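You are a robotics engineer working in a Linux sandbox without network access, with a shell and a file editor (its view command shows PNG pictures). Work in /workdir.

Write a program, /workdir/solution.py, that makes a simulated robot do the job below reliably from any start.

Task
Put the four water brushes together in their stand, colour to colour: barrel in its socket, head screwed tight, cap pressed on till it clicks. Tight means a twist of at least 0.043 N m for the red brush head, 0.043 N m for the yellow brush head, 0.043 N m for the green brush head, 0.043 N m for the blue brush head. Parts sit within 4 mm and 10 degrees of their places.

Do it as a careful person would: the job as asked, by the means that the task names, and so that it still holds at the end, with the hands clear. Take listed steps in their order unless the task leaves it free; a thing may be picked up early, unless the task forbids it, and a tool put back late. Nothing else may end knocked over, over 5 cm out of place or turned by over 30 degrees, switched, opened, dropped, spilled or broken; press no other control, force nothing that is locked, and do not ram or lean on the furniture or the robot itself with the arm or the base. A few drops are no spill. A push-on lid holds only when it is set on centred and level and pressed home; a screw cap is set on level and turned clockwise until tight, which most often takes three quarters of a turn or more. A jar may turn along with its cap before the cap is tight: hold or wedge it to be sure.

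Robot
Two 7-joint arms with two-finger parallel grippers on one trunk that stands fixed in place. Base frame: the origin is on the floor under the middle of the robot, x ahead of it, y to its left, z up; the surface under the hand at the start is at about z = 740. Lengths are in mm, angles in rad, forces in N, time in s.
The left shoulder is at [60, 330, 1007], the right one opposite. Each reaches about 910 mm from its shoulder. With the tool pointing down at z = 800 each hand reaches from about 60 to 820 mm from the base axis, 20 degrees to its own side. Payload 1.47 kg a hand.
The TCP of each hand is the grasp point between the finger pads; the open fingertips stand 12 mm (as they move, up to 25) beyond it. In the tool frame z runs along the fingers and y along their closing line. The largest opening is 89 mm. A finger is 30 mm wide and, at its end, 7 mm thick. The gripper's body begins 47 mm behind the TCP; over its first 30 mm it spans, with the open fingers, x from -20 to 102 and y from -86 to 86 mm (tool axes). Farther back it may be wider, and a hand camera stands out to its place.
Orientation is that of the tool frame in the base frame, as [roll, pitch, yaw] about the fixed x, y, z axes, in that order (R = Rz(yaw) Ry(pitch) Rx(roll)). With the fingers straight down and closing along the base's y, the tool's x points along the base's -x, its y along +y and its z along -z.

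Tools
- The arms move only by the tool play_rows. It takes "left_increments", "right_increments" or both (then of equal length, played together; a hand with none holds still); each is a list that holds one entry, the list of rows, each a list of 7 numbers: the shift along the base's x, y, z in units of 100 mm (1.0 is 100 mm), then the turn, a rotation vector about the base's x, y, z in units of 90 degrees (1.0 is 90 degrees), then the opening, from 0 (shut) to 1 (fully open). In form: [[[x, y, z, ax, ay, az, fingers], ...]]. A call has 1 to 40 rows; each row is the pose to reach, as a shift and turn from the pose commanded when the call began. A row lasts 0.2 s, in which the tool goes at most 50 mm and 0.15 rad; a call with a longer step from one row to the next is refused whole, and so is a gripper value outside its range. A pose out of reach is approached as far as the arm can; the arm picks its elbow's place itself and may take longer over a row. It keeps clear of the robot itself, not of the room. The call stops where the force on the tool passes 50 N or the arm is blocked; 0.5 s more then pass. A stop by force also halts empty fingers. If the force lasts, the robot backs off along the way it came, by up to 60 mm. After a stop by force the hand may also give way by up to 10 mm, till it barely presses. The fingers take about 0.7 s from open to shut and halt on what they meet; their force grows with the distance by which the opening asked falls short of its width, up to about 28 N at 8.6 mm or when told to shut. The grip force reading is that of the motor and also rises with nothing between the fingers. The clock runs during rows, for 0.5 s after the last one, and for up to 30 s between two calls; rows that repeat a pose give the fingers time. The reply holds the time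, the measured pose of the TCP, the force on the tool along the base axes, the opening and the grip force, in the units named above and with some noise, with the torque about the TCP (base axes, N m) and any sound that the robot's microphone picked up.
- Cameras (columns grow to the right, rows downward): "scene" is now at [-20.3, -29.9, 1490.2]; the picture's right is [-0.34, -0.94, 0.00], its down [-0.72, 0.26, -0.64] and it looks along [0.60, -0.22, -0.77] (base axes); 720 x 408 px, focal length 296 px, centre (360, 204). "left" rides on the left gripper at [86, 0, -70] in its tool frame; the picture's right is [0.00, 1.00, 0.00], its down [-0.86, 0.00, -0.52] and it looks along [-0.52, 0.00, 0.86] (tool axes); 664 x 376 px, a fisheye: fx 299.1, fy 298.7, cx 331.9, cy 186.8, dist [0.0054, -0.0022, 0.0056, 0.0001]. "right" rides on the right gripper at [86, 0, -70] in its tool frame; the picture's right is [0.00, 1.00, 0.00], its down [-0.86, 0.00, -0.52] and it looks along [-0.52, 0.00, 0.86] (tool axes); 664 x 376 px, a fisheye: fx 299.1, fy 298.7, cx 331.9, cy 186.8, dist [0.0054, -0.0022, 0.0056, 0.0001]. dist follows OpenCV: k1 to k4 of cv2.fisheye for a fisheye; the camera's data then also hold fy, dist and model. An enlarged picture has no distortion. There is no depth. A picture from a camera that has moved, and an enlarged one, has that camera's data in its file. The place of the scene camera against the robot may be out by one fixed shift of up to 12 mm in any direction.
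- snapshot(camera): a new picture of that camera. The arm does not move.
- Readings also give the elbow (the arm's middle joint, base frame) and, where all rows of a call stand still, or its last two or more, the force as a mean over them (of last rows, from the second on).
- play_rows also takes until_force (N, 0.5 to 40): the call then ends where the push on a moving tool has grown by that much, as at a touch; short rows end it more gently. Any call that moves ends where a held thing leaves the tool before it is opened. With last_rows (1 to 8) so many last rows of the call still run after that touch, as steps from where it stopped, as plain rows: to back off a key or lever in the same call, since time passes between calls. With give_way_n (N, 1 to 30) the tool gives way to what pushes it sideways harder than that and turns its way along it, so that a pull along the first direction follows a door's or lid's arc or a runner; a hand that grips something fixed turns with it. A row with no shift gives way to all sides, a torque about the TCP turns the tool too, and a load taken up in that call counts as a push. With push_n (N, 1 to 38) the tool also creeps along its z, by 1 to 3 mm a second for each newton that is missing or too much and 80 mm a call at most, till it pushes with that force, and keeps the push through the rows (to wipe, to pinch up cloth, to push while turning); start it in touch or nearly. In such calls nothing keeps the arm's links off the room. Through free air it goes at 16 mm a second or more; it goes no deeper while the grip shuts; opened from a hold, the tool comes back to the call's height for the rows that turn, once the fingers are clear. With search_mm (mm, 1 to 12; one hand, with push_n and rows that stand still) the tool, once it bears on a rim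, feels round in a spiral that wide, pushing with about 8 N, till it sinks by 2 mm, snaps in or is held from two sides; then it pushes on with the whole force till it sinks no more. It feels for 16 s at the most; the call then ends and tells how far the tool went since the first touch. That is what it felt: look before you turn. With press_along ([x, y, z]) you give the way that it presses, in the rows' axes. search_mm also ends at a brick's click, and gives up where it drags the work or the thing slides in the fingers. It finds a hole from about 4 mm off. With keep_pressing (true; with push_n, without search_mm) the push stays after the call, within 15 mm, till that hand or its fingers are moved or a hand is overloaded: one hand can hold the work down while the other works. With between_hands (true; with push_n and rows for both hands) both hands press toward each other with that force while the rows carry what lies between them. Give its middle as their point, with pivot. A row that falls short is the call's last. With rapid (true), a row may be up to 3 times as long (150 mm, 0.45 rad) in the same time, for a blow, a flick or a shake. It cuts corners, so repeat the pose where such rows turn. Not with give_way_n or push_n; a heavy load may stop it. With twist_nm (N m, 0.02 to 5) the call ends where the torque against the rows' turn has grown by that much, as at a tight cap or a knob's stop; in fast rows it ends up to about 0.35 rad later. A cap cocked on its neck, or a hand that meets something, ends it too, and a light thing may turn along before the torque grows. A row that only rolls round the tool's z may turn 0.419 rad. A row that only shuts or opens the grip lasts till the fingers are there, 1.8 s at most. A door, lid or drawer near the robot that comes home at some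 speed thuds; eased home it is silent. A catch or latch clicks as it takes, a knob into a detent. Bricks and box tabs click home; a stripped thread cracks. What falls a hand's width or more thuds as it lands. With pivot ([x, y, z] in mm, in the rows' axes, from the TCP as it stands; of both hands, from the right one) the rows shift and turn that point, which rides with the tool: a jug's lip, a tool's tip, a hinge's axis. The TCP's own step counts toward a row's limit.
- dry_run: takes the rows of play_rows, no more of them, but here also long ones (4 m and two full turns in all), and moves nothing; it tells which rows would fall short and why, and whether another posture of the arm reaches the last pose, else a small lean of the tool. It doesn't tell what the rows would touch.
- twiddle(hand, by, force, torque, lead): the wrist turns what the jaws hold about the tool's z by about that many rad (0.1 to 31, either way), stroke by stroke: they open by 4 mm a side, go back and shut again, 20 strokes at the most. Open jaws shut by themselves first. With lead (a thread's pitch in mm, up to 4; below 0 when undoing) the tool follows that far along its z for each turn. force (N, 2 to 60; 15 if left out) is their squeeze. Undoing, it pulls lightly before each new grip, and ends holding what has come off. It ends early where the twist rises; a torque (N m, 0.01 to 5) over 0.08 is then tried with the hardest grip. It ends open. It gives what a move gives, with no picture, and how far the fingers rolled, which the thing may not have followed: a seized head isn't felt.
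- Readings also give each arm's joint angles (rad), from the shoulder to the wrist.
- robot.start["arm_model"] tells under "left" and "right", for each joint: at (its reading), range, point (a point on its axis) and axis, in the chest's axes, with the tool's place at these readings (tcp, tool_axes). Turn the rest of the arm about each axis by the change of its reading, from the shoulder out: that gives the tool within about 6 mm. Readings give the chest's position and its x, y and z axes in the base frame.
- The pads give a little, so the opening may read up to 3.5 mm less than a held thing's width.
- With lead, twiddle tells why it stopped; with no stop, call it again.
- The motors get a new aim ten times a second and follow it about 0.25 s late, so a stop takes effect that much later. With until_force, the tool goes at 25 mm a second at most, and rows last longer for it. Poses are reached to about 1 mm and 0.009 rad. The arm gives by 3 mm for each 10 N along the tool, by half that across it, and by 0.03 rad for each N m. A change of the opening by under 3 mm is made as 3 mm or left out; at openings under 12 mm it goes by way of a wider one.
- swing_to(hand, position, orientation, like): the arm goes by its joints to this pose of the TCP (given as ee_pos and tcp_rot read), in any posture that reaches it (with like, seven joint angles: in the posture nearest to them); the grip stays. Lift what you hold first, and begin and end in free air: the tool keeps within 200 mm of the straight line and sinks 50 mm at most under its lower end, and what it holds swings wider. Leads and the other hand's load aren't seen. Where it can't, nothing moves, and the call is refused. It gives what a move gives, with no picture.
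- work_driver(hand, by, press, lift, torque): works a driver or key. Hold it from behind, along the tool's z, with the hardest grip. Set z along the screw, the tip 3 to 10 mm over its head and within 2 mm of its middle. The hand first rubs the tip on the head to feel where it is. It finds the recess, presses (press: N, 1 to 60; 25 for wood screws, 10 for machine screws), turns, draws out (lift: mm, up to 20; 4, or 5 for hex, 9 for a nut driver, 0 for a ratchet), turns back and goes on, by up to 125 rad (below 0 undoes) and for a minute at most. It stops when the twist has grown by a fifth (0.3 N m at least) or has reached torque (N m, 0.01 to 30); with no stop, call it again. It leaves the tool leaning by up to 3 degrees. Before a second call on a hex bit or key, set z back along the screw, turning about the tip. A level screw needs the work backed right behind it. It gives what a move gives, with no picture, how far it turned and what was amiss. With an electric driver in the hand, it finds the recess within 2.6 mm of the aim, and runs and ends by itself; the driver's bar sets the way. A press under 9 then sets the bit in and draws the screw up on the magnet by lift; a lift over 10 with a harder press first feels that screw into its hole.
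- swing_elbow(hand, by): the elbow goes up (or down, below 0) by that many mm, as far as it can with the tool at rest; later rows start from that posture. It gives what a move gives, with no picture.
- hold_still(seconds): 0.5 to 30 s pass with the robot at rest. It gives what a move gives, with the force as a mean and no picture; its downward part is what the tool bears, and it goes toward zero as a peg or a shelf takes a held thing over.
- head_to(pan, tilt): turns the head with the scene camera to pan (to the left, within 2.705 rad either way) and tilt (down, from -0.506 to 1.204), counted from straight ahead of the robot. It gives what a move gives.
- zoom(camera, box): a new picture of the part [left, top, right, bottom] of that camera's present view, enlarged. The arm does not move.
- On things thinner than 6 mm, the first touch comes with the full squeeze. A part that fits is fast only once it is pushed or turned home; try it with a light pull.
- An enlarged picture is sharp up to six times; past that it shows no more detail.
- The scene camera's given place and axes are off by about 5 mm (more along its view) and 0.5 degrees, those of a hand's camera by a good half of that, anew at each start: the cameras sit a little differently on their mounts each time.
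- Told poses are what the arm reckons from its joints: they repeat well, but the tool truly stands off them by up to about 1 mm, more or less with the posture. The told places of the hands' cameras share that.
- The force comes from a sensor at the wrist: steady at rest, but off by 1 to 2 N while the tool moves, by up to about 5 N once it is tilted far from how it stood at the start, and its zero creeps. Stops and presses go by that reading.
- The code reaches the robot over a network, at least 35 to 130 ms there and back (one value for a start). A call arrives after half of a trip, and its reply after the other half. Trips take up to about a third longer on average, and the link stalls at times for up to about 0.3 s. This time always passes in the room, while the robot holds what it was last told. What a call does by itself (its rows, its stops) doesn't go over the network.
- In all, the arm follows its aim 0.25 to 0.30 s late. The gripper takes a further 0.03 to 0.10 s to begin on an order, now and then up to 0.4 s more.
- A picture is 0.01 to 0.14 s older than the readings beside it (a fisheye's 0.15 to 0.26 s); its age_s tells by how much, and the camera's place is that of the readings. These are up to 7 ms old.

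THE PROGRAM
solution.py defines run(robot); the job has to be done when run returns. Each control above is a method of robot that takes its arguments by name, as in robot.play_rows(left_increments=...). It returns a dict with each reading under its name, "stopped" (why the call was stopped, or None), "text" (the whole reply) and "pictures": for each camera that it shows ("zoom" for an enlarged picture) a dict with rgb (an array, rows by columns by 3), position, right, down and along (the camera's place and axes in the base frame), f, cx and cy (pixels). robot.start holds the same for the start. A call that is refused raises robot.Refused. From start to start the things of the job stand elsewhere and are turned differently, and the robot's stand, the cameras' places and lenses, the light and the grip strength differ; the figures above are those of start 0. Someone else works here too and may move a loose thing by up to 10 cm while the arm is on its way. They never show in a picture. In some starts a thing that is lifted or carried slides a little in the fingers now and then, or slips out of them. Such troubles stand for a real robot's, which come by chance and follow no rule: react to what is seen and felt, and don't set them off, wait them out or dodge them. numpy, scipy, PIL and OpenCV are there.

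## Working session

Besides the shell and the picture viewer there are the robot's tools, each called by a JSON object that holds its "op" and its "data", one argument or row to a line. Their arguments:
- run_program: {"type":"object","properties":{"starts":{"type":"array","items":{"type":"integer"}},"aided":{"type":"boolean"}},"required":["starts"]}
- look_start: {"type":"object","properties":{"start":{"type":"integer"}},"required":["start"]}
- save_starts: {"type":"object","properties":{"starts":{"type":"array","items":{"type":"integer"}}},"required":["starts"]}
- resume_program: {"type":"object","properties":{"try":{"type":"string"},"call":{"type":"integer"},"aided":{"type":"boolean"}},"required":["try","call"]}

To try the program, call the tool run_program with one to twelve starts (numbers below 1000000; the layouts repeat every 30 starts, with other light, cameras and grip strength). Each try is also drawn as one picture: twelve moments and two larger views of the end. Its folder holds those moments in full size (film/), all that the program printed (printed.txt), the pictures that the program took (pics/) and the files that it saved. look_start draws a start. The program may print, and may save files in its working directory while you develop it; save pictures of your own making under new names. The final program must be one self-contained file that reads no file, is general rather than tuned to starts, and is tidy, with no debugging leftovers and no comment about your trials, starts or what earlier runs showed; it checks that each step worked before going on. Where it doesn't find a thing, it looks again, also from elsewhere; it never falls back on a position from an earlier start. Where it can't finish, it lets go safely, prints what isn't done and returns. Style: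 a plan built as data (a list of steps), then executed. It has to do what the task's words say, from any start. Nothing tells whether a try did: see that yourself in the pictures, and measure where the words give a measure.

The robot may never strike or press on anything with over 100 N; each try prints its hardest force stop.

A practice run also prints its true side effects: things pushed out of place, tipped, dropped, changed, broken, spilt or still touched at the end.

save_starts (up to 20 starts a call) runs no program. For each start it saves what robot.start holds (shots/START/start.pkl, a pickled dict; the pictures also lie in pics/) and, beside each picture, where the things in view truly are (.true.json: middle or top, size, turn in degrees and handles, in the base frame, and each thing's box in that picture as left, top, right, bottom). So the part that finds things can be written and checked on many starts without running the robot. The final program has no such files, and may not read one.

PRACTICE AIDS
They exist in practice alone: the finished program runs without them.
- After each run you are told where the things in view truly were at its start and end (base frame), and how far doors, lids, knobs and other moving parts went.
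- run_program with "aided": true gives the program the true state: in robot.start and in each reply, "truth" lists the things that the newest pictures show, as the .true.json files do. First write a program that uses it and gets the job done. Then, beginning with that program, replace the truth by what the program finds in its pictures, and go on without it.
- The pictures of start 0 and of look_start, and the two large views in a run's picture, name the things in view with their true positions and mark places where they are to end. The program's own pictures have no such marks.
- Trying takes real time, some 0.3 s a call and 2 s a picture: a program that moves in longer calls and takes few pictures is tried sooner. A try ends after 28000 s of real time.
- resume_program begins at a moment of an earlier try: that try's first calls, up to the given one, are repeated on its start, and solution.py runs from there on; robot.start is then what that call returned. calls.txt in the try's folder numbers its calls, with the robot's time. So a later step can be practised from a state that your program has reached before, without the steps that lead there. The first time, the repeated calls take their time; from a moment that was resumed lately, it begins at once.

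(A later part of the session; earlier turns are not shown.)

```bash
cd /workdir && cat src/g_job.py
```

```text
# ------------------------------------------------------------------- the job

ROUNDS, ATTEMPTS, PATIENCE = 2, 3, 30  # through the plan, at a step, and setbacks in all
TIGHT = 0.09  # N m: twice what is asked, to be sure of it
STROKES = 2.8, 1.0  # the short one is for when the hand has little room to roll
# Where to try a part's mate, in steps back and aside; the distance from the camera is the least certain.
GROPING = [(0, 0), (-1, 0), (1, 0), (-2, 0), (2, 0), (0.5, 1), (-0.5, -1), (-0.5, 1), (0.5, -1), (-3, 0), (3, 0),
           (-1.7, 1), (-1.7, -1), (1.7, 1), (1.7, -1), (-4, 0), (4, 0)]


def needed(thing, lack):
    if thing is None:
        raise Trouble(lack)
    return thing


def awkward(part, pick):
    return pick.hold.risk + 2 * part.fumbles >= 4


def alike(pick, other):
    return pick.arm is other.arm and norm(turn_between(pick.hold.tool, other.hold.tool)) < 0.5


class Job:
    """The actions that the plan is made of.  Each raises Trouble unless it is seen or felt to have worked."""

    def __init__(self, robot):
        pictures = robot.start["pictures"]
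        gains = {side: colour_gains(View(pictures[side])) for side in SHOULDER}
        self.bench = Bench(side_wall(View(pictures["right"], gains["right"])))
        self.arms = left, right = [Arm(robot, side, self.bench, gains[side]) for side in ("left", "right")]
        left.other, right.other = right, left
        self.planner = Planner(self.bench, self.arms)
        self.random = np.random.default_rng(2)
        self.surveys, self.mapped, self.setbacks = 0, False, Counter()

    def holder(self):
        return next((arm for arm in self.arms if arm.load), None)

    # Looking

    def survey(self):
        """Map the table from above; from other spots each time."""
        left, right = self.arms
        rows = self.bench.wall + np.array([150, 380, 600, 780])
        tours = [(arm, [(450, first), (690, first), (690, second), (450, second)])
                 for arm, first, second in ((left, rows[2], rows[3]), (right, rows[1], rows[0]))]
        views = []
        for arm, spots in tours[::-1] if right.load else tours:
            arm.other.park()
            if not arm.load:
                arm.set_opening(FULL_OPENING)
            for spot in spots:
                eye = [*(spot + self.random.uniform(-40, 30, 2) * bool(self.surveys)), TABLE + 350]
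                blocks = arm.obstacles()
                tools = [pose(eye, frame(-UP, heading(roll))) @ inv(CAMERA) for roll in np.radians([-90, -60, -120])]
                options = [arm.reach([tool], blocks) for tool in tools if room_along([tool], arm.balls(), blocks) > 12]
                if any(len(goals) for goals, _ in options):
                    arm.travel(*map(np.concatenate, zip(*options)))
                    arm.calibrate()
                    views.append(arm.snapshot())
        self.surveys += 1
        if len(views) < 2:
            raise Trouble("the cameras cannot be brought over the table")
        self.bench.map(views, [arm.load for arm in self.arms])
        self.mapped = True

    def check_stand(self, views, doubt=0.7):
        bench = self.bench
        found = fit(bench.landmarks(), bench.stand, views, LEVEL, 6.0, doubt=doubt)
        if found.agreement < 0.35 or norm(found.pose[:3, 3] - bench.stand[:3, 3]) > 9:
            raise Trouble("the stand is not where it was")
        bench.move_stand(found.pose)

    def check_mounted(self, part, views, slack=(3, 3, 2, 0.02, 0.02, 0.02), doubt=0.25):
        """Measure a part in the stand."""
        bench, under = self.bench, self.bench.under(part)
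        behind = [Piece(None, apply(inv(part.pose) @ under.pose, under.pieces[0].corners))] if under else []

        def measure(start):
            return fit(part.coloured + behind, start, views, slack, 4.0, bench.screens(*bench.brush(part)), doubt)

        found = measure(part.pose)
        if found.agreement < 0.5:
            found = best_fit([found] + [measure(shifted(part.pose, 4.5 * way)) for way in (X, Y, -X, -Y)])
        part.missed = found.agreement < 0.35
        if part.missed:
            raise Trouble(f"the {part} is not to be seen in its place")
        part.pose = found.pose

    def check_loose(self, part, views):
        """Measure a loose part and its neighbours from close by."""
        bench, before = self.bench, part.middle()
        screens = bench.screens(part)
        found = part.fit(lying(part.pose), views, screens, 0.3)
        if found.agreement < 0.8:
            vote = Vote(views, [*(before[:2] - part.length / 2 - 22), TABLE + 2],
                        [*(before[:2] + part.length / 2 + 22), before[2] + 30], 2.5)
            found = best_fit([found, part.search(views, vote, screens) or found])
        if found.agreement < 0.5:
            part.decoys.append(block(pose(before), 0 * UP, [0, 0, 0], 25))
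        if found.agreement < 0.5 or norm(apply(found.pose, UP * part.length / 2) - before) > 12:
            raise Trouble(f"the {part} is not where it was")
        part.pose = bench.settled(part, found.pose)
        for other in bench.loose():
            if other is not part and norm(other.middle() - before) < 70:
                found = other.fit(lying(other.pose), views, bench.screens(other))
                if found.agreement > 0.6 and found.seen > 0.5:
                    other.pose = bench.settled(other, found.pose)

    @staticmethod
    def check_grip(arm, view):
        """Measure how the held part sits in the fingers.  A barrel that slides swings about its upper end."""
        part = arm.load
        slack = (0.3, 0.4, 5, 0.08 if part.kind == "barrel" else 0.015, 0.02, 0.01)
        held, reach, pinch = arm.tool @ arm.grip, 3 + part.length / 16, 0.6 * part.length * UP
        askew = best_fit([fit(part.coloured, held @ pose(pinch, about(1, angle)) @ pose(-pinch), [view],
                              (0.5, 0.4, 5, 0.015, 0.1, 0.01), reach, doubt=0.03) for angle in (-0.15, 0.15)])
        found = fit(part.coloured, held, [view], slack, reach, doubt=0.03, pivot=UP * part.length)
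        found = askew if askew.agreement > found.agreement + 0.25 else found
        if found.agreement < 0.2 or abs(found.pose[:3, 2] @ arm.tool[:3, 1]) > 0.07:
            raise Trouble(f"the {part} has shifted in the fingers")
        arm.grip = inv(arm.tool) @ found.pose

    # Handling

    def choose_pick(self, part, detour, earlier=None):
        """A pick for mounting, unless another one and the detour by the bare table cost less; or None."""
        direct = self.planner.pick(part, True, earlier=earlier) if detour else None
        if direct and direct.cost < detour:
            return direct
        plain = self.planner.pick(part, False, earlier=earlier)
        return direct if direct and not (plain and plain.cost + detour < direct.cost) else plain

    def nudge(self, part):
        """Roll a head or cap a little away from what it lies against; tells whether there was a way to do so."""
        for measured in False, True:
            found = self.planner.nudge(part, 0) or self.planner.nudge(part, 55)
            if not found:
                return False
            arm, (high, low, end) = found
            arm.other.park()
            arm.set_opening(0)
            arm.approach([high, low, end])
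            if not measured:
                looks = [shifted(high, -25 * high[:3, 1]), shifted(high, 25 * high[:3, 1] + (end - low)[:3, 3])]
                self.check_loose(part, arm.look(looks, part.middle(), part.length + 80))
        arm.move(shifted(low, 9 * UP), 0.6)
        if arm.feel_to(shifted(low, -6 * UP), 2.0, 1.0) or arm.tool[2, 3] > low[2, 3] + 4:
            raise Trouble(f"the fingertips did not come down on the {part}")
        way = (end - low)[:3, 3]
        arm.glide(shifted(arm.aim, way), 1.5, push_n=3)
        part.pose = self.bench.settled(part, shifted(part.pose, way * [0.5, 0.5, 0]))
        arm.aim = arm.tool
        arm.glide(shifted(arm.aim, 90 * UP), 6)
        return True

    def lay_aside(self, part):
        """Take away a loose part that lies close to this one; tells whether there was one that is easy to take."""
        balls = part.balls(part.pose)
        gaps = {other: clearance(balls[:, :3], balls[:, 3], other.blocks(other.pose)).min()
                for other in self.bench.loose() if other is not part}
        for other in sorted(gaps, key=gaps.get):
            pick = gaps[other] < 22 and self.planner.pick(other, False)
            if pick and not awkward(other, pick):
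                self.lay_down(self.take(other, helps=0).arm)
                return True
        return False

    def sight(self, part, detour, helps):
        """Choose a pick and measure the part from there, till the choice stays the same; free it first if need be."""
        earlier = None
        for turns_left in range(helps + 2, -1, -1):
            pick = self.choose_pick(part, detour, earlier)
            hemmed_in = not pick or awkward(part, pick)
            if hemmed_in and helps and turns_left > 1 and (self.lay_aside(part) or self.nudge(part)):
                earlier, helps, part.fumbles = None, helps - 1, 0
                continue
            arm = needed(pick, f"there is no room to take the {part}").arm
            if earlier and (not turns_left or alike(earlier, pick)):
                return pick
            arm.other.park()
            arm.set_opening(opening_for(pick.hold))
            arm.approach([*pick.looks, pick.above, pick.hold.tool])
            self.check_loose(part, arm.look(pick.looks, part.middle(), part.height + 75))
            earlier = pick

    def take(self, part, detour=0.0, helps=3):
        """Look closely at a loose part and pick it up."""
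        needed(part.pose, f"the {part} was not found")
        pick = self.sight(part, detour, helps)
        arm, hold = pick.arm, pick.hold
        arm.other.park()
        arm.set_opening(opening_for(hold))
        arm.approach([pick.above, hold.tool])
        arm.move(shifted(hold.tool, 28 * UP), 0.6)
        part.fumbles += 1
        if not arm.feel_to(hold.tool) and arm.tool[2, 3] > hold.tool[2, 3] + 1.5:
            raise Trouble(f"the fingers met something above the {part}")
        height = arm.tool[2, 3] - hold.tool[2, 3]
        arm.set_opening(0)
        if not part.width - 4.5 < arm.width < hold.across + 2.5:
            arm.set_opening(opening_for(hold))
            raise Trouble(f"the fingers missed the {part}")
        arm.grip = arm.first_grip = pose(-height * hold.tool[2, :3]) @ hold.grip
        arm.load, arm.source, part.pose, part.fumbles = part, part.pose, None, 0
        part.decoys = []
        arm.glide(shifted(arm.aim, 70 * UP), 8)
        return pick

    def lay_down(self, arm):
        part = arm.load
        place = self.planner.resting_place(arm, part)
        tool = place @ inv(arm.first_grip)
        arm.other.park()
        arm.approach([shifted(tool, 80 * UP), tool])
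        if arm.feel_to(shifted(tool, 6 * UP)):
            arm.feel_to(shifted(tool, -0.5 * UP), 2.5, 1.0)
        elif arm.tool[2, 3] > tool[2, 3] + 30 and part.fumbles < 2:  # the third time, it stays on what it has met
            part.fumbles += 1
            raise Trouble("the table is not bare there")
        arm.load, part.pose, part.fumbles = None, place, 0
        arm.set_opening(arm.width + 12)
        arm.move(shifted(arm.aim, 80 * UP))

    def empty_hands(self):
        if self.holder():
            self.lay_down(self.holder())

    def make_room(self):
        """Move the heads and caps that the brushes would shut in away from the stand."""
        bench = self.bench
        brushes = [one for part in bench.parts.values() for one in part.blocks(bench.seat(part))]
        self.empty_hands()
        for part in bench.loose():
            near = distance(part.middle(), bench.stand_blocks(), 150) < 150
            if near and not self.planner.pick(part, False, extra=brushes):
                self.lay_down(self.take(part).arm)

    def mount(self, part):
        """Bring a part onto its seat, by way of the bare table if it can't be held right where it lies."""
        self.empty_hands()
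        for detour in 3.5, 8, 99:
            pick = self.take(part, detour)
            way = pick.for_mounting and self.planner.mounting(pick.arm, part, pick.arm.grip)
            if way:
                return self.set_on(pick.arm, part, way)
            self.lay_down(pick.arm)
        raise Trouble(f"the {part} cannot be brought to the stand")

    def set_on(self, arm, part, way):
        """Sight the held part and its mate from both sides and from close by, join them, let go and look again."""
        bench, under = self.bench, self.bench.under(part)
        arm.other.park()
        arm.approach([way.entry, *way.looks, way.above, way.tool, way.away])
        self.check_stand([arm.snapshot()])
        mouth = apply(bench.seat(part), UP * (part.mouth - part.seat))
        size = part.length + 75
        views = arm.look(way.looks, mouth - 22 * UP * bool(under), size)
        self.check_grip(arm, arm.zoom(apply(arm.tool @ arm.grip, UP * part.length / 2), size, past_hand=False))
        for doubt in [0.25, 0.25], [0.3, 0.3, 0.03]:
            if len(doubt) > len(views):
                arm.move(way.above)
                views.append(arm.zoom(mouth, size, past_hand=False))
                self.check_grip(arm, views[-1])
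                views[-1].screens += part.blocks(arm.tool @ arm.grip)
            if under:
                self.check_mounted(under, views, doubt=doubt)
            else:
                self.check_stand(views, doubt)
            way = self.planner.way_to_seat(part, arm.grip, way.angle, 0)
            needed(way, f"the {part} sits badly in the fingers")
        clicks = arm.clicks
        self.insert(arm, part, way)
        inserted = arm.aim
        arm.load, part.pose, part.mounted = None, shifted(bench.seat(part), UP * (part.rest - part.seat)), True
        arm.set_opening(part.width + 9)
        arm.move(way.away)
        part.clicked = arm.clicks > clicks
        view = arm.zoom(apply(part.pose, UP * (part.height - 30)), 90)
        self.check_mounted(part, [view], (1.5, 1.5, 3, 0.03, 0.03, 0.02))
        if not under and part.pose[2, 3] > TABLE + part.rest + 3.5:  # stuck, or standing on its neck: take it again
            arm.move(inserted, 0.8)
            arm.set_opening(0)
            arm.load, part.pose, part.mounted = part, None, False
            raise Trouble(f"the {part} does not sit down in its socket")
        arm.move(way.entry)

    @staticmethod
    def insert(arm, part, way):
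        """Lower a held part into or over its mate; where it meets the rim, lift it and try a little further on."""
        travel, base = part.mouth - part.rest, arm.grip[:3, 3]
        step, pace = (1.5, 0.7) if travel < 5 else (3.0, 2.0)
        brink = shifted(way.tool, travel * UP)
        if travel < 5:  # too short a way in to be told from the pictures, so feel for the rim's height first
            beside = shifted(brink, 4.5 * way.side)
            arm.move(shifted(beside, 5 * UP), 0.8, base)
            if arm.feel_to(shifted(beside, -6 * UP), 3.0, pace):
                raise Trouble(f"there is nothing under the {part}")
            brink[2, 3] = arm.tool[2, 3]
            arm.move(shifted(beside, 5 * UP))
        for back, side in GROPING:
            high = shifted(brink, step * (back * way.back + side * way.side) + 2.2 * UP)
            low = shifted(high, -UP * (travel + (3.2 if travel < 5 else 1.8)))
            arm.move(high, 0.5, base)
            if not arm.feel_to(low, 3.0, pace) and 0.6 < brink[2, 3] - arm.tool[2, 3] < travel - 0.8:
                arm.feel_to(shifted(low, -4 * UP * (travel < 5)), 6.0, pace)
            if brink[2, 3] - arm.tool[2, 3] > part.mouth - part.caught:
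                return
            arm.move(high)
        raise Trouble(f"the {part} would not go on")

    def hover(self, part, height, opening, rolls=(0,)):
        """Bring a hand over a mounted part and measure it; returns the arm, the pose to work at and the free roll."""
        self.empty_hands()
        point = np.array([*part.middle()[:2], TABLE + height])
        found = self.planner.overhead(point, opening + 4, rolls, self.bench.brush(part))
        arm, path = needed(found, f"no hand reaches the {part} from above")
        arm.other.park()
        arm.set_opening(opening)
        arm.approach(path)
        self.check_stand([arm.snapshot()])
        self.check_mounted(part, [arm.zoom(part.middle(), 85)], (3, 3, 0.5, 0.02, 0.02, 0.01))
        tool = pose([*part.middle()[:2], TABLE + height], path[1][:3, :3])
        return arm, tool, float(norm(turn_between(tool, path[-1])))

    def screw(self, head):
        """Turn a head from above, stroke by stroke, until the twist shows that it is tight."""
        arm, tool, stroke = self.hover(head, head.seat + 30, 30, STROKES)
        arm.move(shifted(tool, 50 * UP), 0.6)
        if not arm.feel_to(tool):
            raise Trouble(f"the fingers met something above the {head}")
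        turned = 0.0
        while turned < 36 and not head.fast:
            arm.move(tool, 0.7)
            reply = arm.call("twiddle", hand=arm.side, by=stroke, torque=TIGHT, lead=1.4)
            arm.aim, arm.opening = arm.tool, max(arm.width, head.width + 8)
            turned += reply["fingers rolled"]
            head.fast = "twist" in (reply["stopped"] or "")
            if reply["stopped"] and not head.fast:
                break
        arm.move(shifted(arm.aim, 80 * UP))
        if not head.fast:
            raise Trouble(f"the {head} did not come tight")
        head.pose = shifted(head.pose, UP * (TABLE + head.seat - head.pose[2, 3]))

    def press(self, cap):
        """Push a cap home with the shut fingers until it clicks."""
        home = cap.seat + cap.height + fingertip(0)
        arm, tool, _ = self.hover(cap, home, 0)
        arm.move(shifted(tool, 14 * UP), 1.0)
        for force in 13, 19, 26:
            clicks = arm.clicks
            arm.feel_to(shifted(tool, -0.8 * force * UP), force, 1.5)
            arm.move(shifted(tool, 8 * UP))
            cap.fast = cap.clicked or arm.clicks > clicks
            if cap.fast:
                break
        arm.move(shifted(tool, 50 * UP))
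        if not cap.fast:
            raise Trouble(f"the {cap} did not click")
        cap.pose = shifted(cap.pose, UP * (TABLE + cap.seat - cap.pose[2, 3]))

    def draw_back(self):
        self.empty_hands()
        for arm in self.arms:
            arm.park()

    # Carrying on after trouble

    def back_off(self):
        """Lift any hand that is down among the things, and lay down what it holds if there is a place for it."""
        for arm in self.arms:
            if arm.tool[2, 3] < TABLE + 200:
                arm.glide(shifted(arm.aim, UP * min(90, TABLE + 220 - arm.tool[2, 3])), 10)
        try:
            self.empty_hands()
        except Trouble as trouble:
            print(f"while laying down: {trouble}")

    def attempt(self, step):
        """Do a step if it is due, with a fresh look at the table after each setback."""
        for _ in range(ATTEMPTS):
            if step.part and sum(self.setbacks.values()) > PATIENCE:
                return
            self.planner.whim = 0.7 * self.setbacks[step.name]
            try:
                if not self.mapped:
                    self.back_off()
                    self.survey()
                if not step.part:
                    step.action(self)
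                elif reached(step.needs) and not reached(step.gives):
                    step.action(self, step.part)
                return
            except Exception as trouble:  # a refused call or a useless picture is a setback like any other
                print(f"{step.name}: {trouble}")
                self.setbacks[step.name] += 1
                self.mapped = False


Step = namedtuple("Step", "name action part needs gives", defaults=[None] * 3)  # the last two are (part, state)


def reached(goal):
    return goal is None or getattr(*goal)


def make_plan(parts):
    """All barrels, then all heads, then all caps, since a taller brush is in the way of work on its neighbour.

    Each stage is listed twice, so that what failed in it is tried again before the next one begins.
    """
    barrels, heads, caps = [], [], []
    for colour in COLOURS:
        barrel, head, cap = (parts[colour, kind] for kind in KINDS)
        barrels += [Step(f"stand the {barrel}", Job.mount, barrel, None, (barrel, "mounted"))]
        heads += [Step(f"set on the {head}", Job.mount, head, (barrel, "mounted"), (head, "mounted")),
                  Step(f"screw the {head} tight", Job.screw, head, (head, "mounted"), (head, "fast"))]
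        caps += [Step(f"set on the {cap}", Job.mount, cap, (head, "fast"), (cap, "mounted")),
                 Step(f"press the {cap} home", Job.press, cap, (cap, "mounted"), (cap, "fast"))]
    return [Step("make room round the stand", Job.make_room), *barrels * 2, *heads * 2, *caps * 2,
            Step("draw the hands back", Job.draw_back)]


def run(robot):
    job = Job(robot)
    plan = make_plan(job.bench.parts)
    for _ in range(ROUNDS):
        for step in plan:
            job.attempt(step)
        left = dict.fromkeys(step.name for step in plan if not reached(step.gives))
        if not left:
            break
    print("Not done: " + "; ".join(left) if left else "All four brushes are assembled.")
```

```bash
cd /workdir && cat src/a_math.py
```

```text
"""Assemble four water brushes in their stand: barrels, then heads, then caps.

The hand cameras find the parts by colour and measure them by their outlines.
Every grasp, placing and arm path is checked against a model of the table built
from the same pictures.  Lengths are in mm, angles in rad, forces in N.
"""
import itertools
from collections import Counter, namedtuple

import cv2
import numpy as np
from numpy.linalg import inv
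from scipy.spatial.transform import Rotation

X, Y, UP = np.eye(3)
TABLE = 740.0
COLOURS = ("red", "yellow", "green", "blue")


class Trouble(Exception):
    """A step did not work out; it may be tried again."""


# ------------------------------------------------------------------ geometry

def norm(v):
    return np.linalg.norm(v, axis=-1)


def unit(v):
    return v / (norm(v)[..., None] + 1e-12)


def heading(angle):
    return np.array([np.cos(angle), np.sin(angle), 0.0])


def pose(place=(0, 0, 0), axes=np.eye(3)):
    matrix = np.eye(4)
    matrix[:3, :3], matrix[:3, 3] = axes, place
    return matrix


def frame(z, x):
    """Right-handed axes with the given z, and x as near as it can be to the given x."""
    z = unit(np.asarray(z, float))
    y = np.cross(z, x)
    y = unit(y if norm(y) > 1e-6 else np.cross(z, np.roll(x, 1)))
    return np.column_stack([np.cross(y, z), y, z])


def shifted(matrix, by):
    return pose(by) @ matrix


def apply(matrix, points):
    """Points of a frame (or of each in a stack of frames) in the frame around it."""
    points = np.asarray(points, float)
    place = matrix[..., :3, 3] if points.ndim == 1 else matrix[..., None, :3, 3]
    return points @ np.swapaxes(matrix[..., :3, :3], -1, -2) + place


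def turn(vector):
    return Rotation.from_rotvec(vector).as_matrix()


def turn_between(start, end):
    return Rotation.from_matrix(end[..., :3, :3] @ np.swapaxes(start[..., :3, :3], -1, -2)).as_rotvec()


def sweep(poses):
    """Poses close together along the straight ways between the given ones."""
    steps = [poses[0]]
    for start, end in zip(poses, poses[1:]):
        shift, spin = end[:3, 3] - start[:3, 3], turn_between(start, end)
        shares = np.linspace(0, 1, 2 + int(max(norm(shift) / 6, norm(spin) / 0.06)))[1:]
        steps += [pose(start[:3, 3] + shift * share, turn(spin * share) @ start[:3, :3]) for share in shares]
    return np.array(steps)


def spun(matrix, angle):
    return matrix @ pose(axes=about(2, angle))


def angle_between(a, b):
    return np.arccos(np.clip(np.sum(unit(a) * unit(b), axis=-1), -1, 1))


def about(axis, angle):
    """Rotation matrices about the x, y or z axis (0, 1, 2) for an array of angles."""
    i, j = (axis + 1) % 3, (axis + 2) % 3
    matrix = np.zeros(np.shape(angle) + (3, 3))
    matrix[..., axis, axis] = 1
    matrix[..., i, i] = matrix[..., j, j] = np.cos(angle)
    matrix[..., j, i] = np.sin(angle)
    matrix[..., i, j] = -np.sin(angle)
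    return matrix


def roll_pitch_yaw(matrix):
    yaw = np.arctan2(matrix[1, 0], matrix[0, 0])
    rest = about(2, -yaw) @ matrix[:3, :3]
    return [float(np.arctan2(-rest[1, 2], rest[1, 1])), float(np.arctan2(-rest[2, 0], rest[0, 0])), float(yaw)]


Block = namedtuple("Block", "pose half radius")  # a box, grown all round by a radius


def block(within, middle, half, radius=0.0):
    return Block(within @ pose(middle), np.array(half, float), radius)


def summit(one):
    return one.pose[2, 3] + np.abs(one.pose[2, :3]) @ one.half + one.radius


def distance(points, blocks, far=45.0):
    """How far each point is from the nearest block (below 0 inside), up to `far`."""
    flat = points.reshape(-1, 3)
    nearest = np.full(len(flat), far)
    low, high = flat.min(0), flat.max(0)
    for matrix, half, radius in blocks:
        middle, extent = matrix[:3, 3], np.abs(matrix[:3, :3]) @ half + radius + far
        if np.any(middle - extent > high) or np.any(middle + extent < low):
            continue
        near = np.flatnonzero(np.abs(flat[:, 2] - middle[2]) < extent[2])
        for axis in (1, 0):
            near = near[np.abs(flat[near, axis] - middle[axis]) < extent[axis]]
        beyond = np.abs((flat[near] - middle) @ matrix[:3, :3]) - half
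        gap = norm(np.maximum(beyond, 0)) + np.minimum(beyond.max(1), 0) - radius
        nearest[near] = np.minimum(nearest[near], gap)
    return nearest.reshape(points.shape[:-1])


def hidden(points, eye, blocks):
    """Which points lie in a block or behind it."""
    covered = np.zeros(points.shape[:-1], bool)
    for matrix, half, radius in blocks:
        start, way = (eye - matrix[:3, 3]) @ matrix[:3, :3], (points - eye) @ matrix[:3, :3] + 1e-9
        enter, leave = 0.0, 1.0
        for axis in range(3):
            middle, spread = -start[axis] / way[..., axis], (half[axis] + radius) / np.abs(way[..., axis])
            enter, leave = np.maximum(enter, middle - spread), np.minimum(leave, middle + spread)
        covered |= enter < leave
    return covered


def clearance(middles, radii, blocks):
    """Room round each ball, up to 40 mm; the balls run along the last axis but one."""
    room = np.empty(middles.shape[:-1])
    for group in (radii < 16, radii >= 16):
        if group.any():
            room[..., group] = distance(middles[..., group, :], blocks, radii[group].max() + 40) - radii[group]
    return np.minimum(room, 40)


def room_along(poses, balls, blocks):
    """The least room round balls (x, y, z, radius) that ride on a frame through some poses."""
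    return clearance(apply(sweep(poses), balls[:, :3]), balls[:, 3], blocks).min()


# ---------------------------------------------------------------- kinematics

SHOULDER = {"left": np.array([60.0, 330.0, 1007.0]), "right": np.array([60.0, -330.0, 1007.0])}
SIGNS = {"left": np.array([-1.0, 1, -1, 1, -1, 1, -1]), "right": np.ones(7)}
LOW = np.array([-3.054, -2.024, -3.054, 0.42, -3.054, -1.658, -3.054])
HIGH = np.array([3.054, 2.059, 3.054, 3.159, 3.054, 3.106, 3.054])
REST = np.array([-0.25, -0.85, 0.25, 2.3, 0.0, 1.5, 0.0])
LEVERS = np.array([600, 600, 400, 500, 280, 280, 110])
UPPER_ARM, FOREARM, WRIST = np.array([[52.5, 0, 293], [-77.5, 0, 342.5], [-76, 0, 247]])
FULL_OPENING = 88.8
CAMERA = pose([86, 0, -70], frame([-0.517, 0, 0.856], Y))

# Balls (x, y, z, radius) that cover links 2 to 6 of the right arm; the left is its mirror image.
LINK_BALLS = [np.array(balls, float) for balls in (
    [(0, 80, 0, 58), (0, 75, 65, 52), (0, 25, 130, 50), (0, 0, 190, 50)],
    [(-45, 0, -50, 50), (-45, 35, -30, 45), (0, 0, 0, 54), (0, -50, 0, 50)],
    [(0, -95, 0, 48), (-40, -100, 35, 40), (-77, -90, 75, 44), (-77, -45, 75, 46), (-77, 10, 55, 48),
     (-77, 0, 135, 46), (-77, 0, 185, 46)],
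    [(0, -15, -120, 40), (0, -60, -65, 32), (0, -62, 0, 42)],
    [(0, -5, 0, 46), (0, 25, 0, 44), (-76, 0, -10, 46), (-76, 0, 45, 44), (-76, 0, 95, 44)])]
LINK_RADII = np.concatenate(LINK_BALLS)[:, 3] + 10


def fingertip(opening):
    """How far the fingertips stand beyond the TCP."""
    return np.sqrt(55 ** 2 - (opening / 2 - 8.9) ** 2) - 30


def hand_balls(opening):
    """Balls that cover the gripper and its camera, in the tool frame, with a little to spare."""
    tip, face = fingertip(opening), opening / 2
    side = [(x, face + 3.5, tip - 3.5, 4.2) for x in np.linspace(-12.5, 12.5, 6)]
    side += [(x, face + 3.5, tip - back, 4.2) for x in (-12.5, 12.5) for back in (9, 15, 22, 30, 38)]
    side += [(x, face + 8.5, tip - back, 6.5) for x in (-3.5, 3.5) for back in (15, 24, 33)]
    knuckle = np.linspace([face + 11.5, tip - 46], [face * 0.75 + 49, tip - 77], 5)
    side += [(x, y, z, 10.5) for x in (-6, 6) for y, z in knuckle]
    side += [(x, y, -62, 18) for x in (-8, 16) for y in (14, 41)] + [(4, 30, -88, 31), (0, 14, -130, 44)]
    middle = [(-44, 0, -96, 23), (-44, 0, -114, 23), (94, 0, -86, 30), (93, 0, -72, 17), (58, 0, -105, 20)]
    return np.concatenate([side, np.array(side) * [1, -1, 1, 1], middle])


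def links(side, q):
    """Axes and origins of links 2 to 6, and the tool's pose, for a stack of postures."""
    upper = about(2, q[:, 0]) @ about(1, q[:, 1])
    rolled = upper @ about(2, q[:, 2])
    fore = rolled @ about(1, q[:, 3])
    twisted = fore @ about(2, q[:, 4])
    hand = twisted @ about(1, q[:, 5])
    shoulder = np.tile(SHOULDER[side], (len(q), 1))
    elbow = shoulder + rolled @ UPPER_ARM
    wrist = elbow + fore @ FOREARM
    tool = np.tile(np.eye(4), (len(q), 1, 1))
    tool[:, :3, :3], tool[:, :3, 3] = hand @ about(2, q[:, 6] + np.pi), wrist + hand @ WRIST
    return (upper, rolled, fore, twisted, hand), (shoulder, elbow, elbow, wrist, wrist), tool


def tool_pose(side, q):
    return links(side, np.atleast_2d(q))[2].reshape(q.shape[:-1] + (4, 4))


def arm_balls(side, q, in_hand=np.zeros((0, 4))):
    """Middles and radii of the balls on the links, then of those given in the tool frame."""
    axes, origins, tool = links(side, q)
    mirror = [1, SIGNS[side][0], 1]
    middles = [(balls[:, :3] * mirror) @ np.swapaxes(link, 1, 2) + origin[:, None]
               for balls, link, origin in zip(LINK_BALLS, axes, origins)]
    return np.concatenate(middles + [apply(tool, in_hand[:, :3])], 1), np.r_[LINK_RADII, in_hand[:, 3]]


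def postures(side, target, count=90):
    """Postures that reach a tool pose, in closed form, for many angles of the last joint."""
    last = np.linspace(-2.8, 2.8, count)
    hand = target[:3, :3] @ about(2, -last - np.pi)
    to_wrist = target[:3, 3] - hand @ WRIST - SHOULDER[side]
    way, wrist_axis = unit(to_wrist), hand[:, :, 1]
    a, b = norm(UPPER_ARM), norm(FOREARM)
    found = []
    with np.errstate(invalid="ignore", divide="ignore"):
        bend = np.arccos((norm(to_wrist) ** 2 - a * a - b * b) / (2 * a * b)) + angle_between(UPPER_ARM, FOREARM)
        in_arm = UPPER_ARM + about(1, bend) @ FOREARM
        slant = np.arctan2(in_arm[:, 0], in_arm[:, 2])
        along = np.sum(way * wrist_axis, 1)
        across = wrist_axis - along[:, None] * way
        swivel = np.arccos(-along / norm(across) / np.tan(bend - slant))[:, None]
        for branch, flip in itertools.product((1, -1), repeat=2):
            out = np.cos(swivel) * unit(across) + branch * np.sin(swivel) * np.cross(way, unit(across))
            y = np.cross(way, out)
            z = np.cos(slant)[:, None] * way - np.sin(slant)[:, None] * out
            x = np.cross(y, z)
            fore = np.stack([x, y, z], -1) @ about(1, bend)
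            local = np.swapaxes(fore, 1, 2) @ hand
            twist = np.arctan2(-local[:, 0, 1], local[:, 1, 1])
            nod = np.arctan2(-local[:, 2, 0], local[:, 2, 2])
            found.append(np.column_stack([np.arctan2(flip * z[:, 1], flip * z[:, 0]), flip * np.arccos(z[:, 2]),
                                          np.arctan2(flip * y[:, 2], -flip * x[:, 2]), bend, twist, nod, last]))
    found = np.concatenate(found)
    return found[joint_room(found) > 0.16]


def joint_room(q):
    return np.minimum(q - LOW, HIGH - q).min(-1)


def follow(side, q, target):
    """Where postures end when the tool goes straight to a near pose with least joint motion (nan if it can't)."""
    for _ in range(6):
        (upper, rolled, fore, twisted, hand), (shoulder, elbow, _, wrist, _), tool = links(side, np.nan_to_num(q))
        tcp = tool[:, :3, 3]
        axes = np.stack([np.tile(UP, (len(q), 1)), upper[..., 1], upper[..., 2], rolled[..., 1], fore[..., 2],
                         twisted[..., 1], hand[..., 2]], 1)
        arms = tcp[:, None] - np.stack([shoulder] * 3 + [elbow, wrist, wrist, tcp], 1)
        rates = np.concatenate([np.cross(axes, arms) / 300, axes], 2)
        error = np.column_stack([(target[:3, 3] - tcp) / 300, turn_between(tool, target)])
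        step = (rates @ np.linalg.solve(np.swapaxes(rates, 1, 2) @ rates + 1e-4 * np.eye(6), error[..., None]))[..., 0]
        q = q + step / np.maximum(1, np.abs(step).max(1, keepdims=True) / 0.3)
    return np.where(norm(error)[:, None] < 0.004, q, np.nan)


def joint_line(start, end):
    return np.linspace(start, end, 2 + int(norm((end - start) * LEVERS) / 12))
```

```bash
cd /workdir && sed -n 1,310p src/d_bench.py
```

```text
# --------------------------------------------------------------------- parts

Kind = namedtuple("Kind", [
    "body", "white",  # sections of the coloured and of the white solid
    "rods",  # (from, to, radius, spread in x) that cover the part
    "handle", "leans",  # where along it, and at which slants in degrees, it is held for mounting
    "mouth", "caught", "rest", "seat"])  # its base over the table as it enters, once safely in, set down, and fast
KINDS = {
    "barrel": Kind(body=[(0, 3.5, 3.9, 0.8), (4, 6, 3.9, 0.8), (92, 6, 3.9, 0.8), (96, 4.4, 3.9, 0.8)],
                   white=[(96, 3.9), (102.7, 3.9)], rods=[(2, 94, 7, 3), (94, 103, 4.3, 0)],
                   handle=(82, 86, 72), leans=(35, 45, 25, 55), mouth=40, caught=27, rest=8, seat=8),
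    "head": Kind(body=[(0, 8.3), (2, 8.75), (14.2, 8.75), (15.8, 8.2)], white=[(15.8, 4.95), (24, 4.95), (33.8, 2.7)],
                 rods=[(0, 16, 8.6, 0), (16, 30, 5, 0), (30, 49, 2.7, 0)],
                 handle=(10, 12, 14), leans=(45, 38, 53, 65, 80), mouth=111, caught=108.7, rest=107.7, seat=104),
    "cap": Kind(body=[(0, 7.3), (41.9, 7.3), (43.8, 4.8)], white=[], rods=[(0, 44, 7.5, 0)],
                handle=(28, 20, 36), leans=(35, 45, 25, 15, 55), mouth=153, caught=130, rest=120.5, seat=119)}
LYING = np.array([frame(way, np.cross(way, UP)) for rise in np.radians([0, 20, -20, 45, -45, 85, -85])
                  for angle in np.linspace(0, 2 * np.pi, int(35 * np.cos(rise) ** 3) + 1, endpoint=False)
                  for way in [heading(angle) * np.cos(rise) + UP * np.sin(rise)]])


def scattered(poses, most):
    """The first of some poses, but only so many near any one place, and three times as many in all."""
    taken = []
    for matrix in itertools.islice(poses, 200):
        if len(taken) < 3 * most and sum(norm(matrix[:3, 3] - place) < 70 for place in taken) < most:
            taken.append(matrix[:3, 3])
            yield matrix


class Part:
    """A barrel, head or cap.  Its z runs from the end that goes down in the finished brush."""

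    def __init__(self, colour, kind):
        self.colour, self.kind = colour, kind
        body, white, self.rods, self.handle, self.leans, self.mouth, self.caught, self.rest, self.seat = KINDS[kind]
        self.pieces = [Piece(colour, solid(*body))] + ([Piece("white", solid(*white))] if white else [])
        self.coloured = self.pieces[:1] + [Piece(None, corners) for _, corners in self.pieces[1:]]  # for pale grounds
        self.length, self.width = body[-1][0], 2 * sum(self.rods[0][2:])  # of the coloured body
        self.height = self.rods[-1][1]
        self.pose = None  # None while it is held, or its place isn't known
        self.mounted = self.clicked = self.fast = False
        self.missed = False  # it was left in the stand, but not seen there at the last look
        self.fumbles = 0  # failed tries at taking it where it lies, or at laying it down
        self.decoys = []  # blocks round the places where it seemed to be from afar, but was not

    def __str__(self):
        return f"{self.colour} {self.kind}"

    def middle(self):
        return apply(self.pose, UP * self.length / 2)

    def blocks(self, matrix):
        return [block(matrix, UP * (low + high) / 2, [spread, 0, (high - low - radius) / 2], radius)
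                for low, high, radius, spread in self.rods]

    def balls(self, matrix):
        return np.array([(*apply(matrix, UP * z), radius + spread) for low, high, radius, spread in self.rods
                         for z in np.linspace(low + radius, high - radius / 2, 1 + int((high - low) / radius))])

    def reversed(self, matrix):
        return matrix @ pose(UP * self.length, about(0, np.pi))

    def fit(self, start, views, screens, doubt=0.7):
        """The better fit of the part at a pose this way round or the other; if it stands, rather on its base."""
        fits = [fit(self.pieces, way, views, (6, 6, 6, 0.3, 0.3, 0.01), 5.0, screens, doubt)
                for way in (start, self.reversed(start))]
        merits = [found.agreement + 0.3 * self.whiteness(found.pose, views, screens) + 0.06 * found.pose[2, 2] ** 5
                  for found in fits]
        return fits[int(merits[1] > merits[0] + 0.02)]

    def whiteness(self, matrix, views, screens):
        """Above 0 if the views show white where a pose puts the white end, below 0 if they show something else."""
        votes = []
        for (_, corners), view in itertools.product(self.pieces[1:], views):
            points = apply(matrix, (corners[::8] + corners.mean(0)) / 2)
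            shown = view.shows(points, [*screens, self.blocks(matrix)[0]])
            votes += [*(likeness(view.colours(points), "white") - 0.4)[shown]]
        return sum(votes) / max(len(votes), 12)

    def search(self, views, vote, screens):
        """The best fit of the part wherever it could fill the cells of its colour; None if there are none."""
        half = self.length / 2
        inside = [4.5 * side + UP * z for side in (X, Y, -X, -Y) for z in np.linspace(3 - half, half - 3, 4)]
        beyond = np.outer([-half - 9, -half - 5, half + 5, half + 9], UP)
        probes = [(self.colour, 1, inside), (self.colour, -0.5, beyond)]
        probes += [("white", 0.3, np.outer(np.linspace(half + 3, corners[-1, 2] - half - 3, 3), UP))
                   for _, corners in self.pieces[1:]]
        centres = vote.cells[vote.of(self.colour) > 0.6]
        centres = centres[distance(centres, screens) > 4.5] if len(centres) else centres
        standing = vote.ranked(centres[centres[:, 2] < TABLE + half + 9], np.eye(3)[None], probes[:1], 0.45)
        fits = []
        for guess in itertools.chain(scattered(vote.ranked(centres, LYING, probes, 0.45), 12), scattered(standing, 3)):
            found = self.fit(guess @ pose(-UP * half), views, screens)
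            fits += [found] if distance(apply(found.pose, UP * half), screens) > 2.5 else []
            if len(fits) >= 4 and merit(best_fit(fits)) > 0.55:
                break
        return best_fit(fits + [self.fit(lying(best_fit(fits).pose), views, screens)]) if fits else None


# --------------------------------------------------------------------- bench

STAND_TOP, BOARD_TOP = TABLE + 40, TABLE + 8
SOCKETS = {colour: np.array([along, 6.2, 0]) for colour, along in zip(COLOURS, (-84, -28, 28, 84))}
DOTS = [Piece(colour, solid((0, 8.4)) + socket - 26 * Y) for colour, socket in SOCKETS.items()]
LEVEL = (8, 8, 1, 0.003, 0.003, 0.1)  # slack for things that stand flat
MAP_LOW, MAP_HIGH = (180, -700), (1000, 400)


def over_socket(part, height):
    """The point of the stand's frame at a height in line with a part's socket."""
    return SOCKETS[part.colour] + UP * (height - STAND_TOP)


def lying(matrix):
    """The same place of a part, with its y turned as far down as it goes."""
    return pose(matrix[:3, 3], frame(matrix[:3, 2], np.cross(matrix[:3, 2], UP) + 1e-9))


def rim(half, inset):
    """Points round a rectangle, a little inside it."""
    a, b = np.array(half) - inset
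    return np.array([(x, y, 0) for x in np.linspace(-a, a, 8) for y in (-b, b)]
                    + [(x, y, 0) for x in (-a, a) for y in np.linspace(-b, b, 5)[1:-1]])


def yaws(low, high, step):
    return about(2, np.radians(np.arange(low, high, step)))


def levelled(matrix, height):
    return pose([*matrix[:2, 3], height], frame(UP, matrix[:3, 0]))


def layer(views, height, step, screens=()):
    return Vote(views, [*MAP_LOW, height], [*MAP_HIGH, height], step, screens)


class Bench:
    """What stands on the table and round it."""

    def __init__(self, wall):
        self.wall, here = wall, np.eye(4)
        self.table = block(here, [700, 0, TABLE - 300], [620, 900, 300])
        self.trunk = [block(here, [-80, 0, 900], [0, 0, 650], 70)]
        self.trunk += [block(here, [x, y, 700], [0, 0, 170], 62) for x, y, _ in SHOULDER.values()]
        self.unseen = [block(here, [600, 0, TABLE], [400, 900, 170]), block(here, [1050, 0, TABLE], [180, 900, 280])]
        self.boards, self.cards, self.clutter = [], [], []
        self.stand = None  # the pose of the middle of its top
        self.bare = np.zeros((0, 3))  # places with free table all round
        self.parts = {(colour, kind): Part(colour, kind) for kind in KINDS for colour in COLOURS}

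    def stand_blocks(self):
        return [] if self.stand is None else [block(self.stand, -20 * UP, [115, 36, 20])]

    def supports(self):
        return [self.table, *self.boards, *self.stand_blocks()]

    def loose(self):
        return [part for part in self.parts.values() if not part.mounted and part.pose is not None]

    def part_blocks(self, *without):
        return [one for part in self.parts.values() if part.pose is not None and part not in without
                for one in part.blocks(part.pose)]

    def blocks(self, *without):
        wall = block(np.eye(4), [400, self.wall - 500, 1000], [1500, 500, 1000])
        fixed = [wall, *self.trunk, *self.unseen, *self.cards, *self.clutter, *self.supports()]
        return fixed + self.part_blocks(*without)

    def screens(self, *without):
        return self.cards + self.stand_blocks() + self.part_blocks(*without)

    def seat(self, part):
        """The part's pose in the finished brush: on the part under it as last measured, else on the stand."""
        seat, under = self.stand @ pose(over_socket(part, TABLE + part.seat)), self.under(part)
        if under and under.mounted:
            seat[:3, 3] = apply(under.pose, UP * (part.rest - under.seat)) + UP * (part.seat - part.rest)
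        return seat

    def landmarks(self):
        """The stand's dots and what shows of the parts in it, as pieces in its frame."""
        standing = [(part.colour, part.pieces[0].corners + over_socket(part, part.pose[2, 3]))
                    for part in self.parts.values() if part.mounted]
        return DOTS + [Piece(colour, np.maximum(corners, [-np.inf, -np.inf, 0])) for colour, corners in standing]

    def brush(self, part):
        return [other for other in self.parts.values() if other.colour == part.colour]

    def under(self, part):
        """The part that this one goes onto; None for a barrel."""
        return self.parts.get((part.colour, {"head": "barrel", "cap": "head"}.get(part.kind)))

    def move_stand(self, stand):
        self.stand = levelled(stand, STAND_TOP)
        for part in self.parts.values():
            if part.mounted:
                part.pose = self.stand @ pose(over_socket(part, part.pose[2, 3]))

    def settled(self, part, matrix):
        """A measured pose, raised or lowered a little so that the part rests on what is under it, not beside it."""
        rings = part.pieces[0].corners.reshape(-1, 48, 3)
        skin = np.concatenate([np.linspace(rings[:-1], rings[1:], 20).reshape(-1, 3), [UP * part.height]])
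        cores = [one._replace(half=np.maximum(one.half - [2.5, 2.5, 0], 0)) for one in self.supports()]
        gap = distance(apply(matrix, skin), cores).min() - 0.15
        return shifted(matrix, -UP * gap) if -9 < gap < 5 else matrix

    # Mapping from pictures taken high above the table

    def map(self, views, held=()):
        self.find_stand(views)
        self.find_boards(views)
        floor = layer(views, TABLE, 2.0, self.stand_blocks())
        self.find_wall(floor)
        self.find_cards(views, floor)
        self.find_parts(views, held)
        self.find_clutter(floor)
        self.unseen = []

    def find_stand(self, views):
        vote, first = layer(views, STAND_TOP, 3.0), DOTS[0].corners.mean(0)
        probes = [(look, 0.25, corners[::12] * 0.4 + corners.mean(0) * 0.6 - first) for look, corners in DOTS]
        probes += [("white", 0.5, rim((115, 36), 6) - first)]
        guesses = vote.ranked(vote.cells[vote.of(DOTS[0].look) > 0.2], yaws(0, 360, 1.5), probes, 0.6)
        starts = [guess @ pose(-first) for guess in itertools.islice(guesses, 4)]
        starts += [] if self.stand is None else [self.stand]
        fits = [fit(self.landmarks(), start, views, LEVEL) for start in starts]
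        if not fits or best_fit(fits).agreement < 0.35:
            raise Trouble("the stand is not to be seen")
        self.move_stand(best_fit(fits).pose)

    def find_boards(self, views):
        """The long board has a row of pegs, the barrels' board two rails."""
        vote, screens = layer(views, BOARD_TOP, 4.0, self.stand_blocks()), self.stand_blocks()
        pegs = [([x, 0, 0], [0.7, 0.7, 7.5], 3) for x in np.linspace(-164.5, 164.5, 8)]
        rails = [([0, y, 0], [96, 4, 9], 0) for y in (-26, 26)]
        self.boards = []
        for half, fittings in ((195, 35), pegs), ((110, 65), rails):
            vote.of("board")[distance(vote.cells, self.boards) < 6] = 0
            share = cv2.blur(vote.of("board")[:, :, 0], (half[1] // 2 + 1,) * 2)
            probes = [("board", 1, rim(half, 7)), ("board", -1, rim(half, -7)), ("board", 0.3, rim(half, 20))]
            guesses = vote.ranked(vote.cells[:, :, 0][share > 0.35 * share.max()], yaws(0, 180, 2), probes, 0.5)
            shape = [Piece("board", solid((-6, 0.1, *half), (0, 0.1, *half)))]
            fits = [fit(shape, guess, views, LEVEL, 8.0, screens) for guess in itertools.islice(guesses, 3)]
            if fits and best_fit(fits).agreement > 0.35:
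                top = levelled(best_fit(fits).pose, BOARD_TOP)
                self.boards += [block(top, -10 * UP, [*half, 10])] + [block(top, *fitting) for fitting in fittings]

    def find_wall(self, floor):
        """The wall rises just behind the table's edge."""
        ys, wood = floor.cells[0, :, 0, 1], np.median(floor.of("table")[70:270, :, 0], 0)
        steps = np.convolve(wood, np.r_[np.ones(8), -np.ones(8)] / 8, "same") * (np.abs(ys - self.wall) < 25)
        if steps.max() > 0.3:
            self.wall = ys[np.argmax(steps)] - 2

    def find_cards(self, views, floor):
        """The instruction cards lean back from a foot edge that faces the robot."""
        across = np.linspace(-200, 200, 21)
        probes = [("white", 1, [(x, y, 0) for x in (2, 6, 14) for y in across]),
                  ("table", 1, [(x, y, 0) for x in (-4, -10) for y in across]),
                  ("table", 0.2, [(12, y, 0) for y in (-228, -216, 216, 228)])]
        edge = floor.cells[(floor.of("white") > 0.4) & (np.roll(floor.of("table"), 3, 0) > 0.4)]
        face = [Piece(look, solid((low, 0.1, 0, half), (high, 0.1, 0, half)))
                for look, low, high, half in (("white", 0, 30, 213), (None, 20, 320, 230))]
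        lean = pose(4 * UP, about(1, np.radians(35)))
        face = [Piece(look, apply(lean, corners)) for look, corners in face]
        self.cards = []
        for _ in range(2):
            for guess in itertools.islice(floor.ranked(edge, yaws(-10, 10, 0.5), probes, 0.9), 1):
                foot = levelled(fit(face, guess, views, (8, 8, 0.1, 0.001, 0.001, 0.03), 8.0).pose, TABLE)
                self.cards.append(block(foot @ lean, [59, 0, 165], [60, 218, 168]))
                edge = edge[np.abs(edge[:, 1] - foot[1, 3]) > 400]

    def find_parts(self, views, held):
        wanted = [part for part in self.parts.values() if (part.missed or not part.mounted) and part not in held]
        for part in self.loose():
            part.pose = None
        screens = self.stand_blocks() + self.part_blocks()
        vote = Vote(views, [*MAP_LOW, TABLE + 4], [*MAP_HIGH, TABLE + 56], 4.0, screens)
        for part in sorted(wanted, key=lambda part: -part.length):
            found = part.search(views, vote, self.screens() + part.decoys)
            if found and found.agreement > (0.55 if part.mounted else 0.4):
                part.pose = self.settled(part, found.pose)
                part.mounted = part.clicked = part.fast = part.missed = False
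            else:
                part.decoys = []

    def find_clutter(self, floor):
        """Box in whatever else hides the table, and note where the table is bare."""
        cells, table = floor.cells[:, :, 0], floor.of("table")[:, :, 0]
        known = hidden(cells, np.array([400, 0, 5000]), self.cards + self.boards) | (cells[..., 1] < self.wall + 15)
        for card in self.cards:
            known |= apply(inv(card.pose), cells)[..., 0] > -55
        known |= distance(cells + 6 * UP, self.boards + self.screens()) < 14
        other = (table < 0.35) & ~known & (floor.shown.sum(0)[:, :, 0] > 1) & (cells[..., 0] > 300)
        other = cv2.morphologyEx(other.astype(np.uint8), cv2.MORPH_OPEN, np.ones((5, 5)))
        count, labels = cv2.connectedComponents(cv2.morphologyEx(other, cv2.MORPH_CLOSE, np.ones((9, 9))))
        self.clutter = []
        for patch in (labels == label for label in range(1, count)):
            middle, size, angle = cv2.minAreaRect(cells[patch][:, :2].astype(np.float32))
            height = 24 if floor.of("board")[:, :, 0][patch].mean() > 0.5 else 55
            self.clutter.append(block(pose([*middle, TABLE], about(2, np.radians(angle))), 0 * UP,
                                      [size[0] / 2 + 2, size[1] / 2 + 2, height]))
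        wood = (floor.each("table").max(0)[:, :, 0] > 0.4).astype(np.uint8)
        wood = cv2.morphologyEx(wood, cv2.MORPH_CLOSE, np.ones((25, 25)))
        inland = cv2.erode(wood, np.ones((65, 65)), borderValue=0) > 0
        self.bare = cells[::10, ::10][inland[::10, ::10]]
```

```bash
cd /workdir && ls runs | tail -8; ls runs/050_start109 | head; sed -n 30,50p runs/050_start109/calls.txt | cut -c1-400; cat runs/050_start109/printed.txt
```

```text
050_start108
050_start109
050_start110
050_start111
051_start109
052_start109
053_start109
054_start109
calls.txt
film
film.png
pics
printed.txt
solution.py
30 65.5 s zoom
31 67.0 s play_rows
32 67.1 s zoom
33 68.8 s play_rows
34 70.2 s play_rows
35 71.5 s play_rows
36 73.7 s play_rows
37 75.0 s play_rows
38 77.6 s play_rows
39 80.0 s swing_to
40 81.4 s swing_to
41 83.7 s swing_to
42 85.9 s play_rows
43 88.4 s swing_to
44 89.7 s swing_to
45 90.9 s play_rows
46 96.3 s swing_to
47 100.8 s play_rows
48 103.0 s play_rows
49 104.3 s play_rows
50 105.9 s play_rows
stand the red barrel: the right arm was stopped on its way
while laying down: the right arm was stopped on its way
stand the red barrel: the right arm was stopped on its way
All four brushes are assembled.
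```

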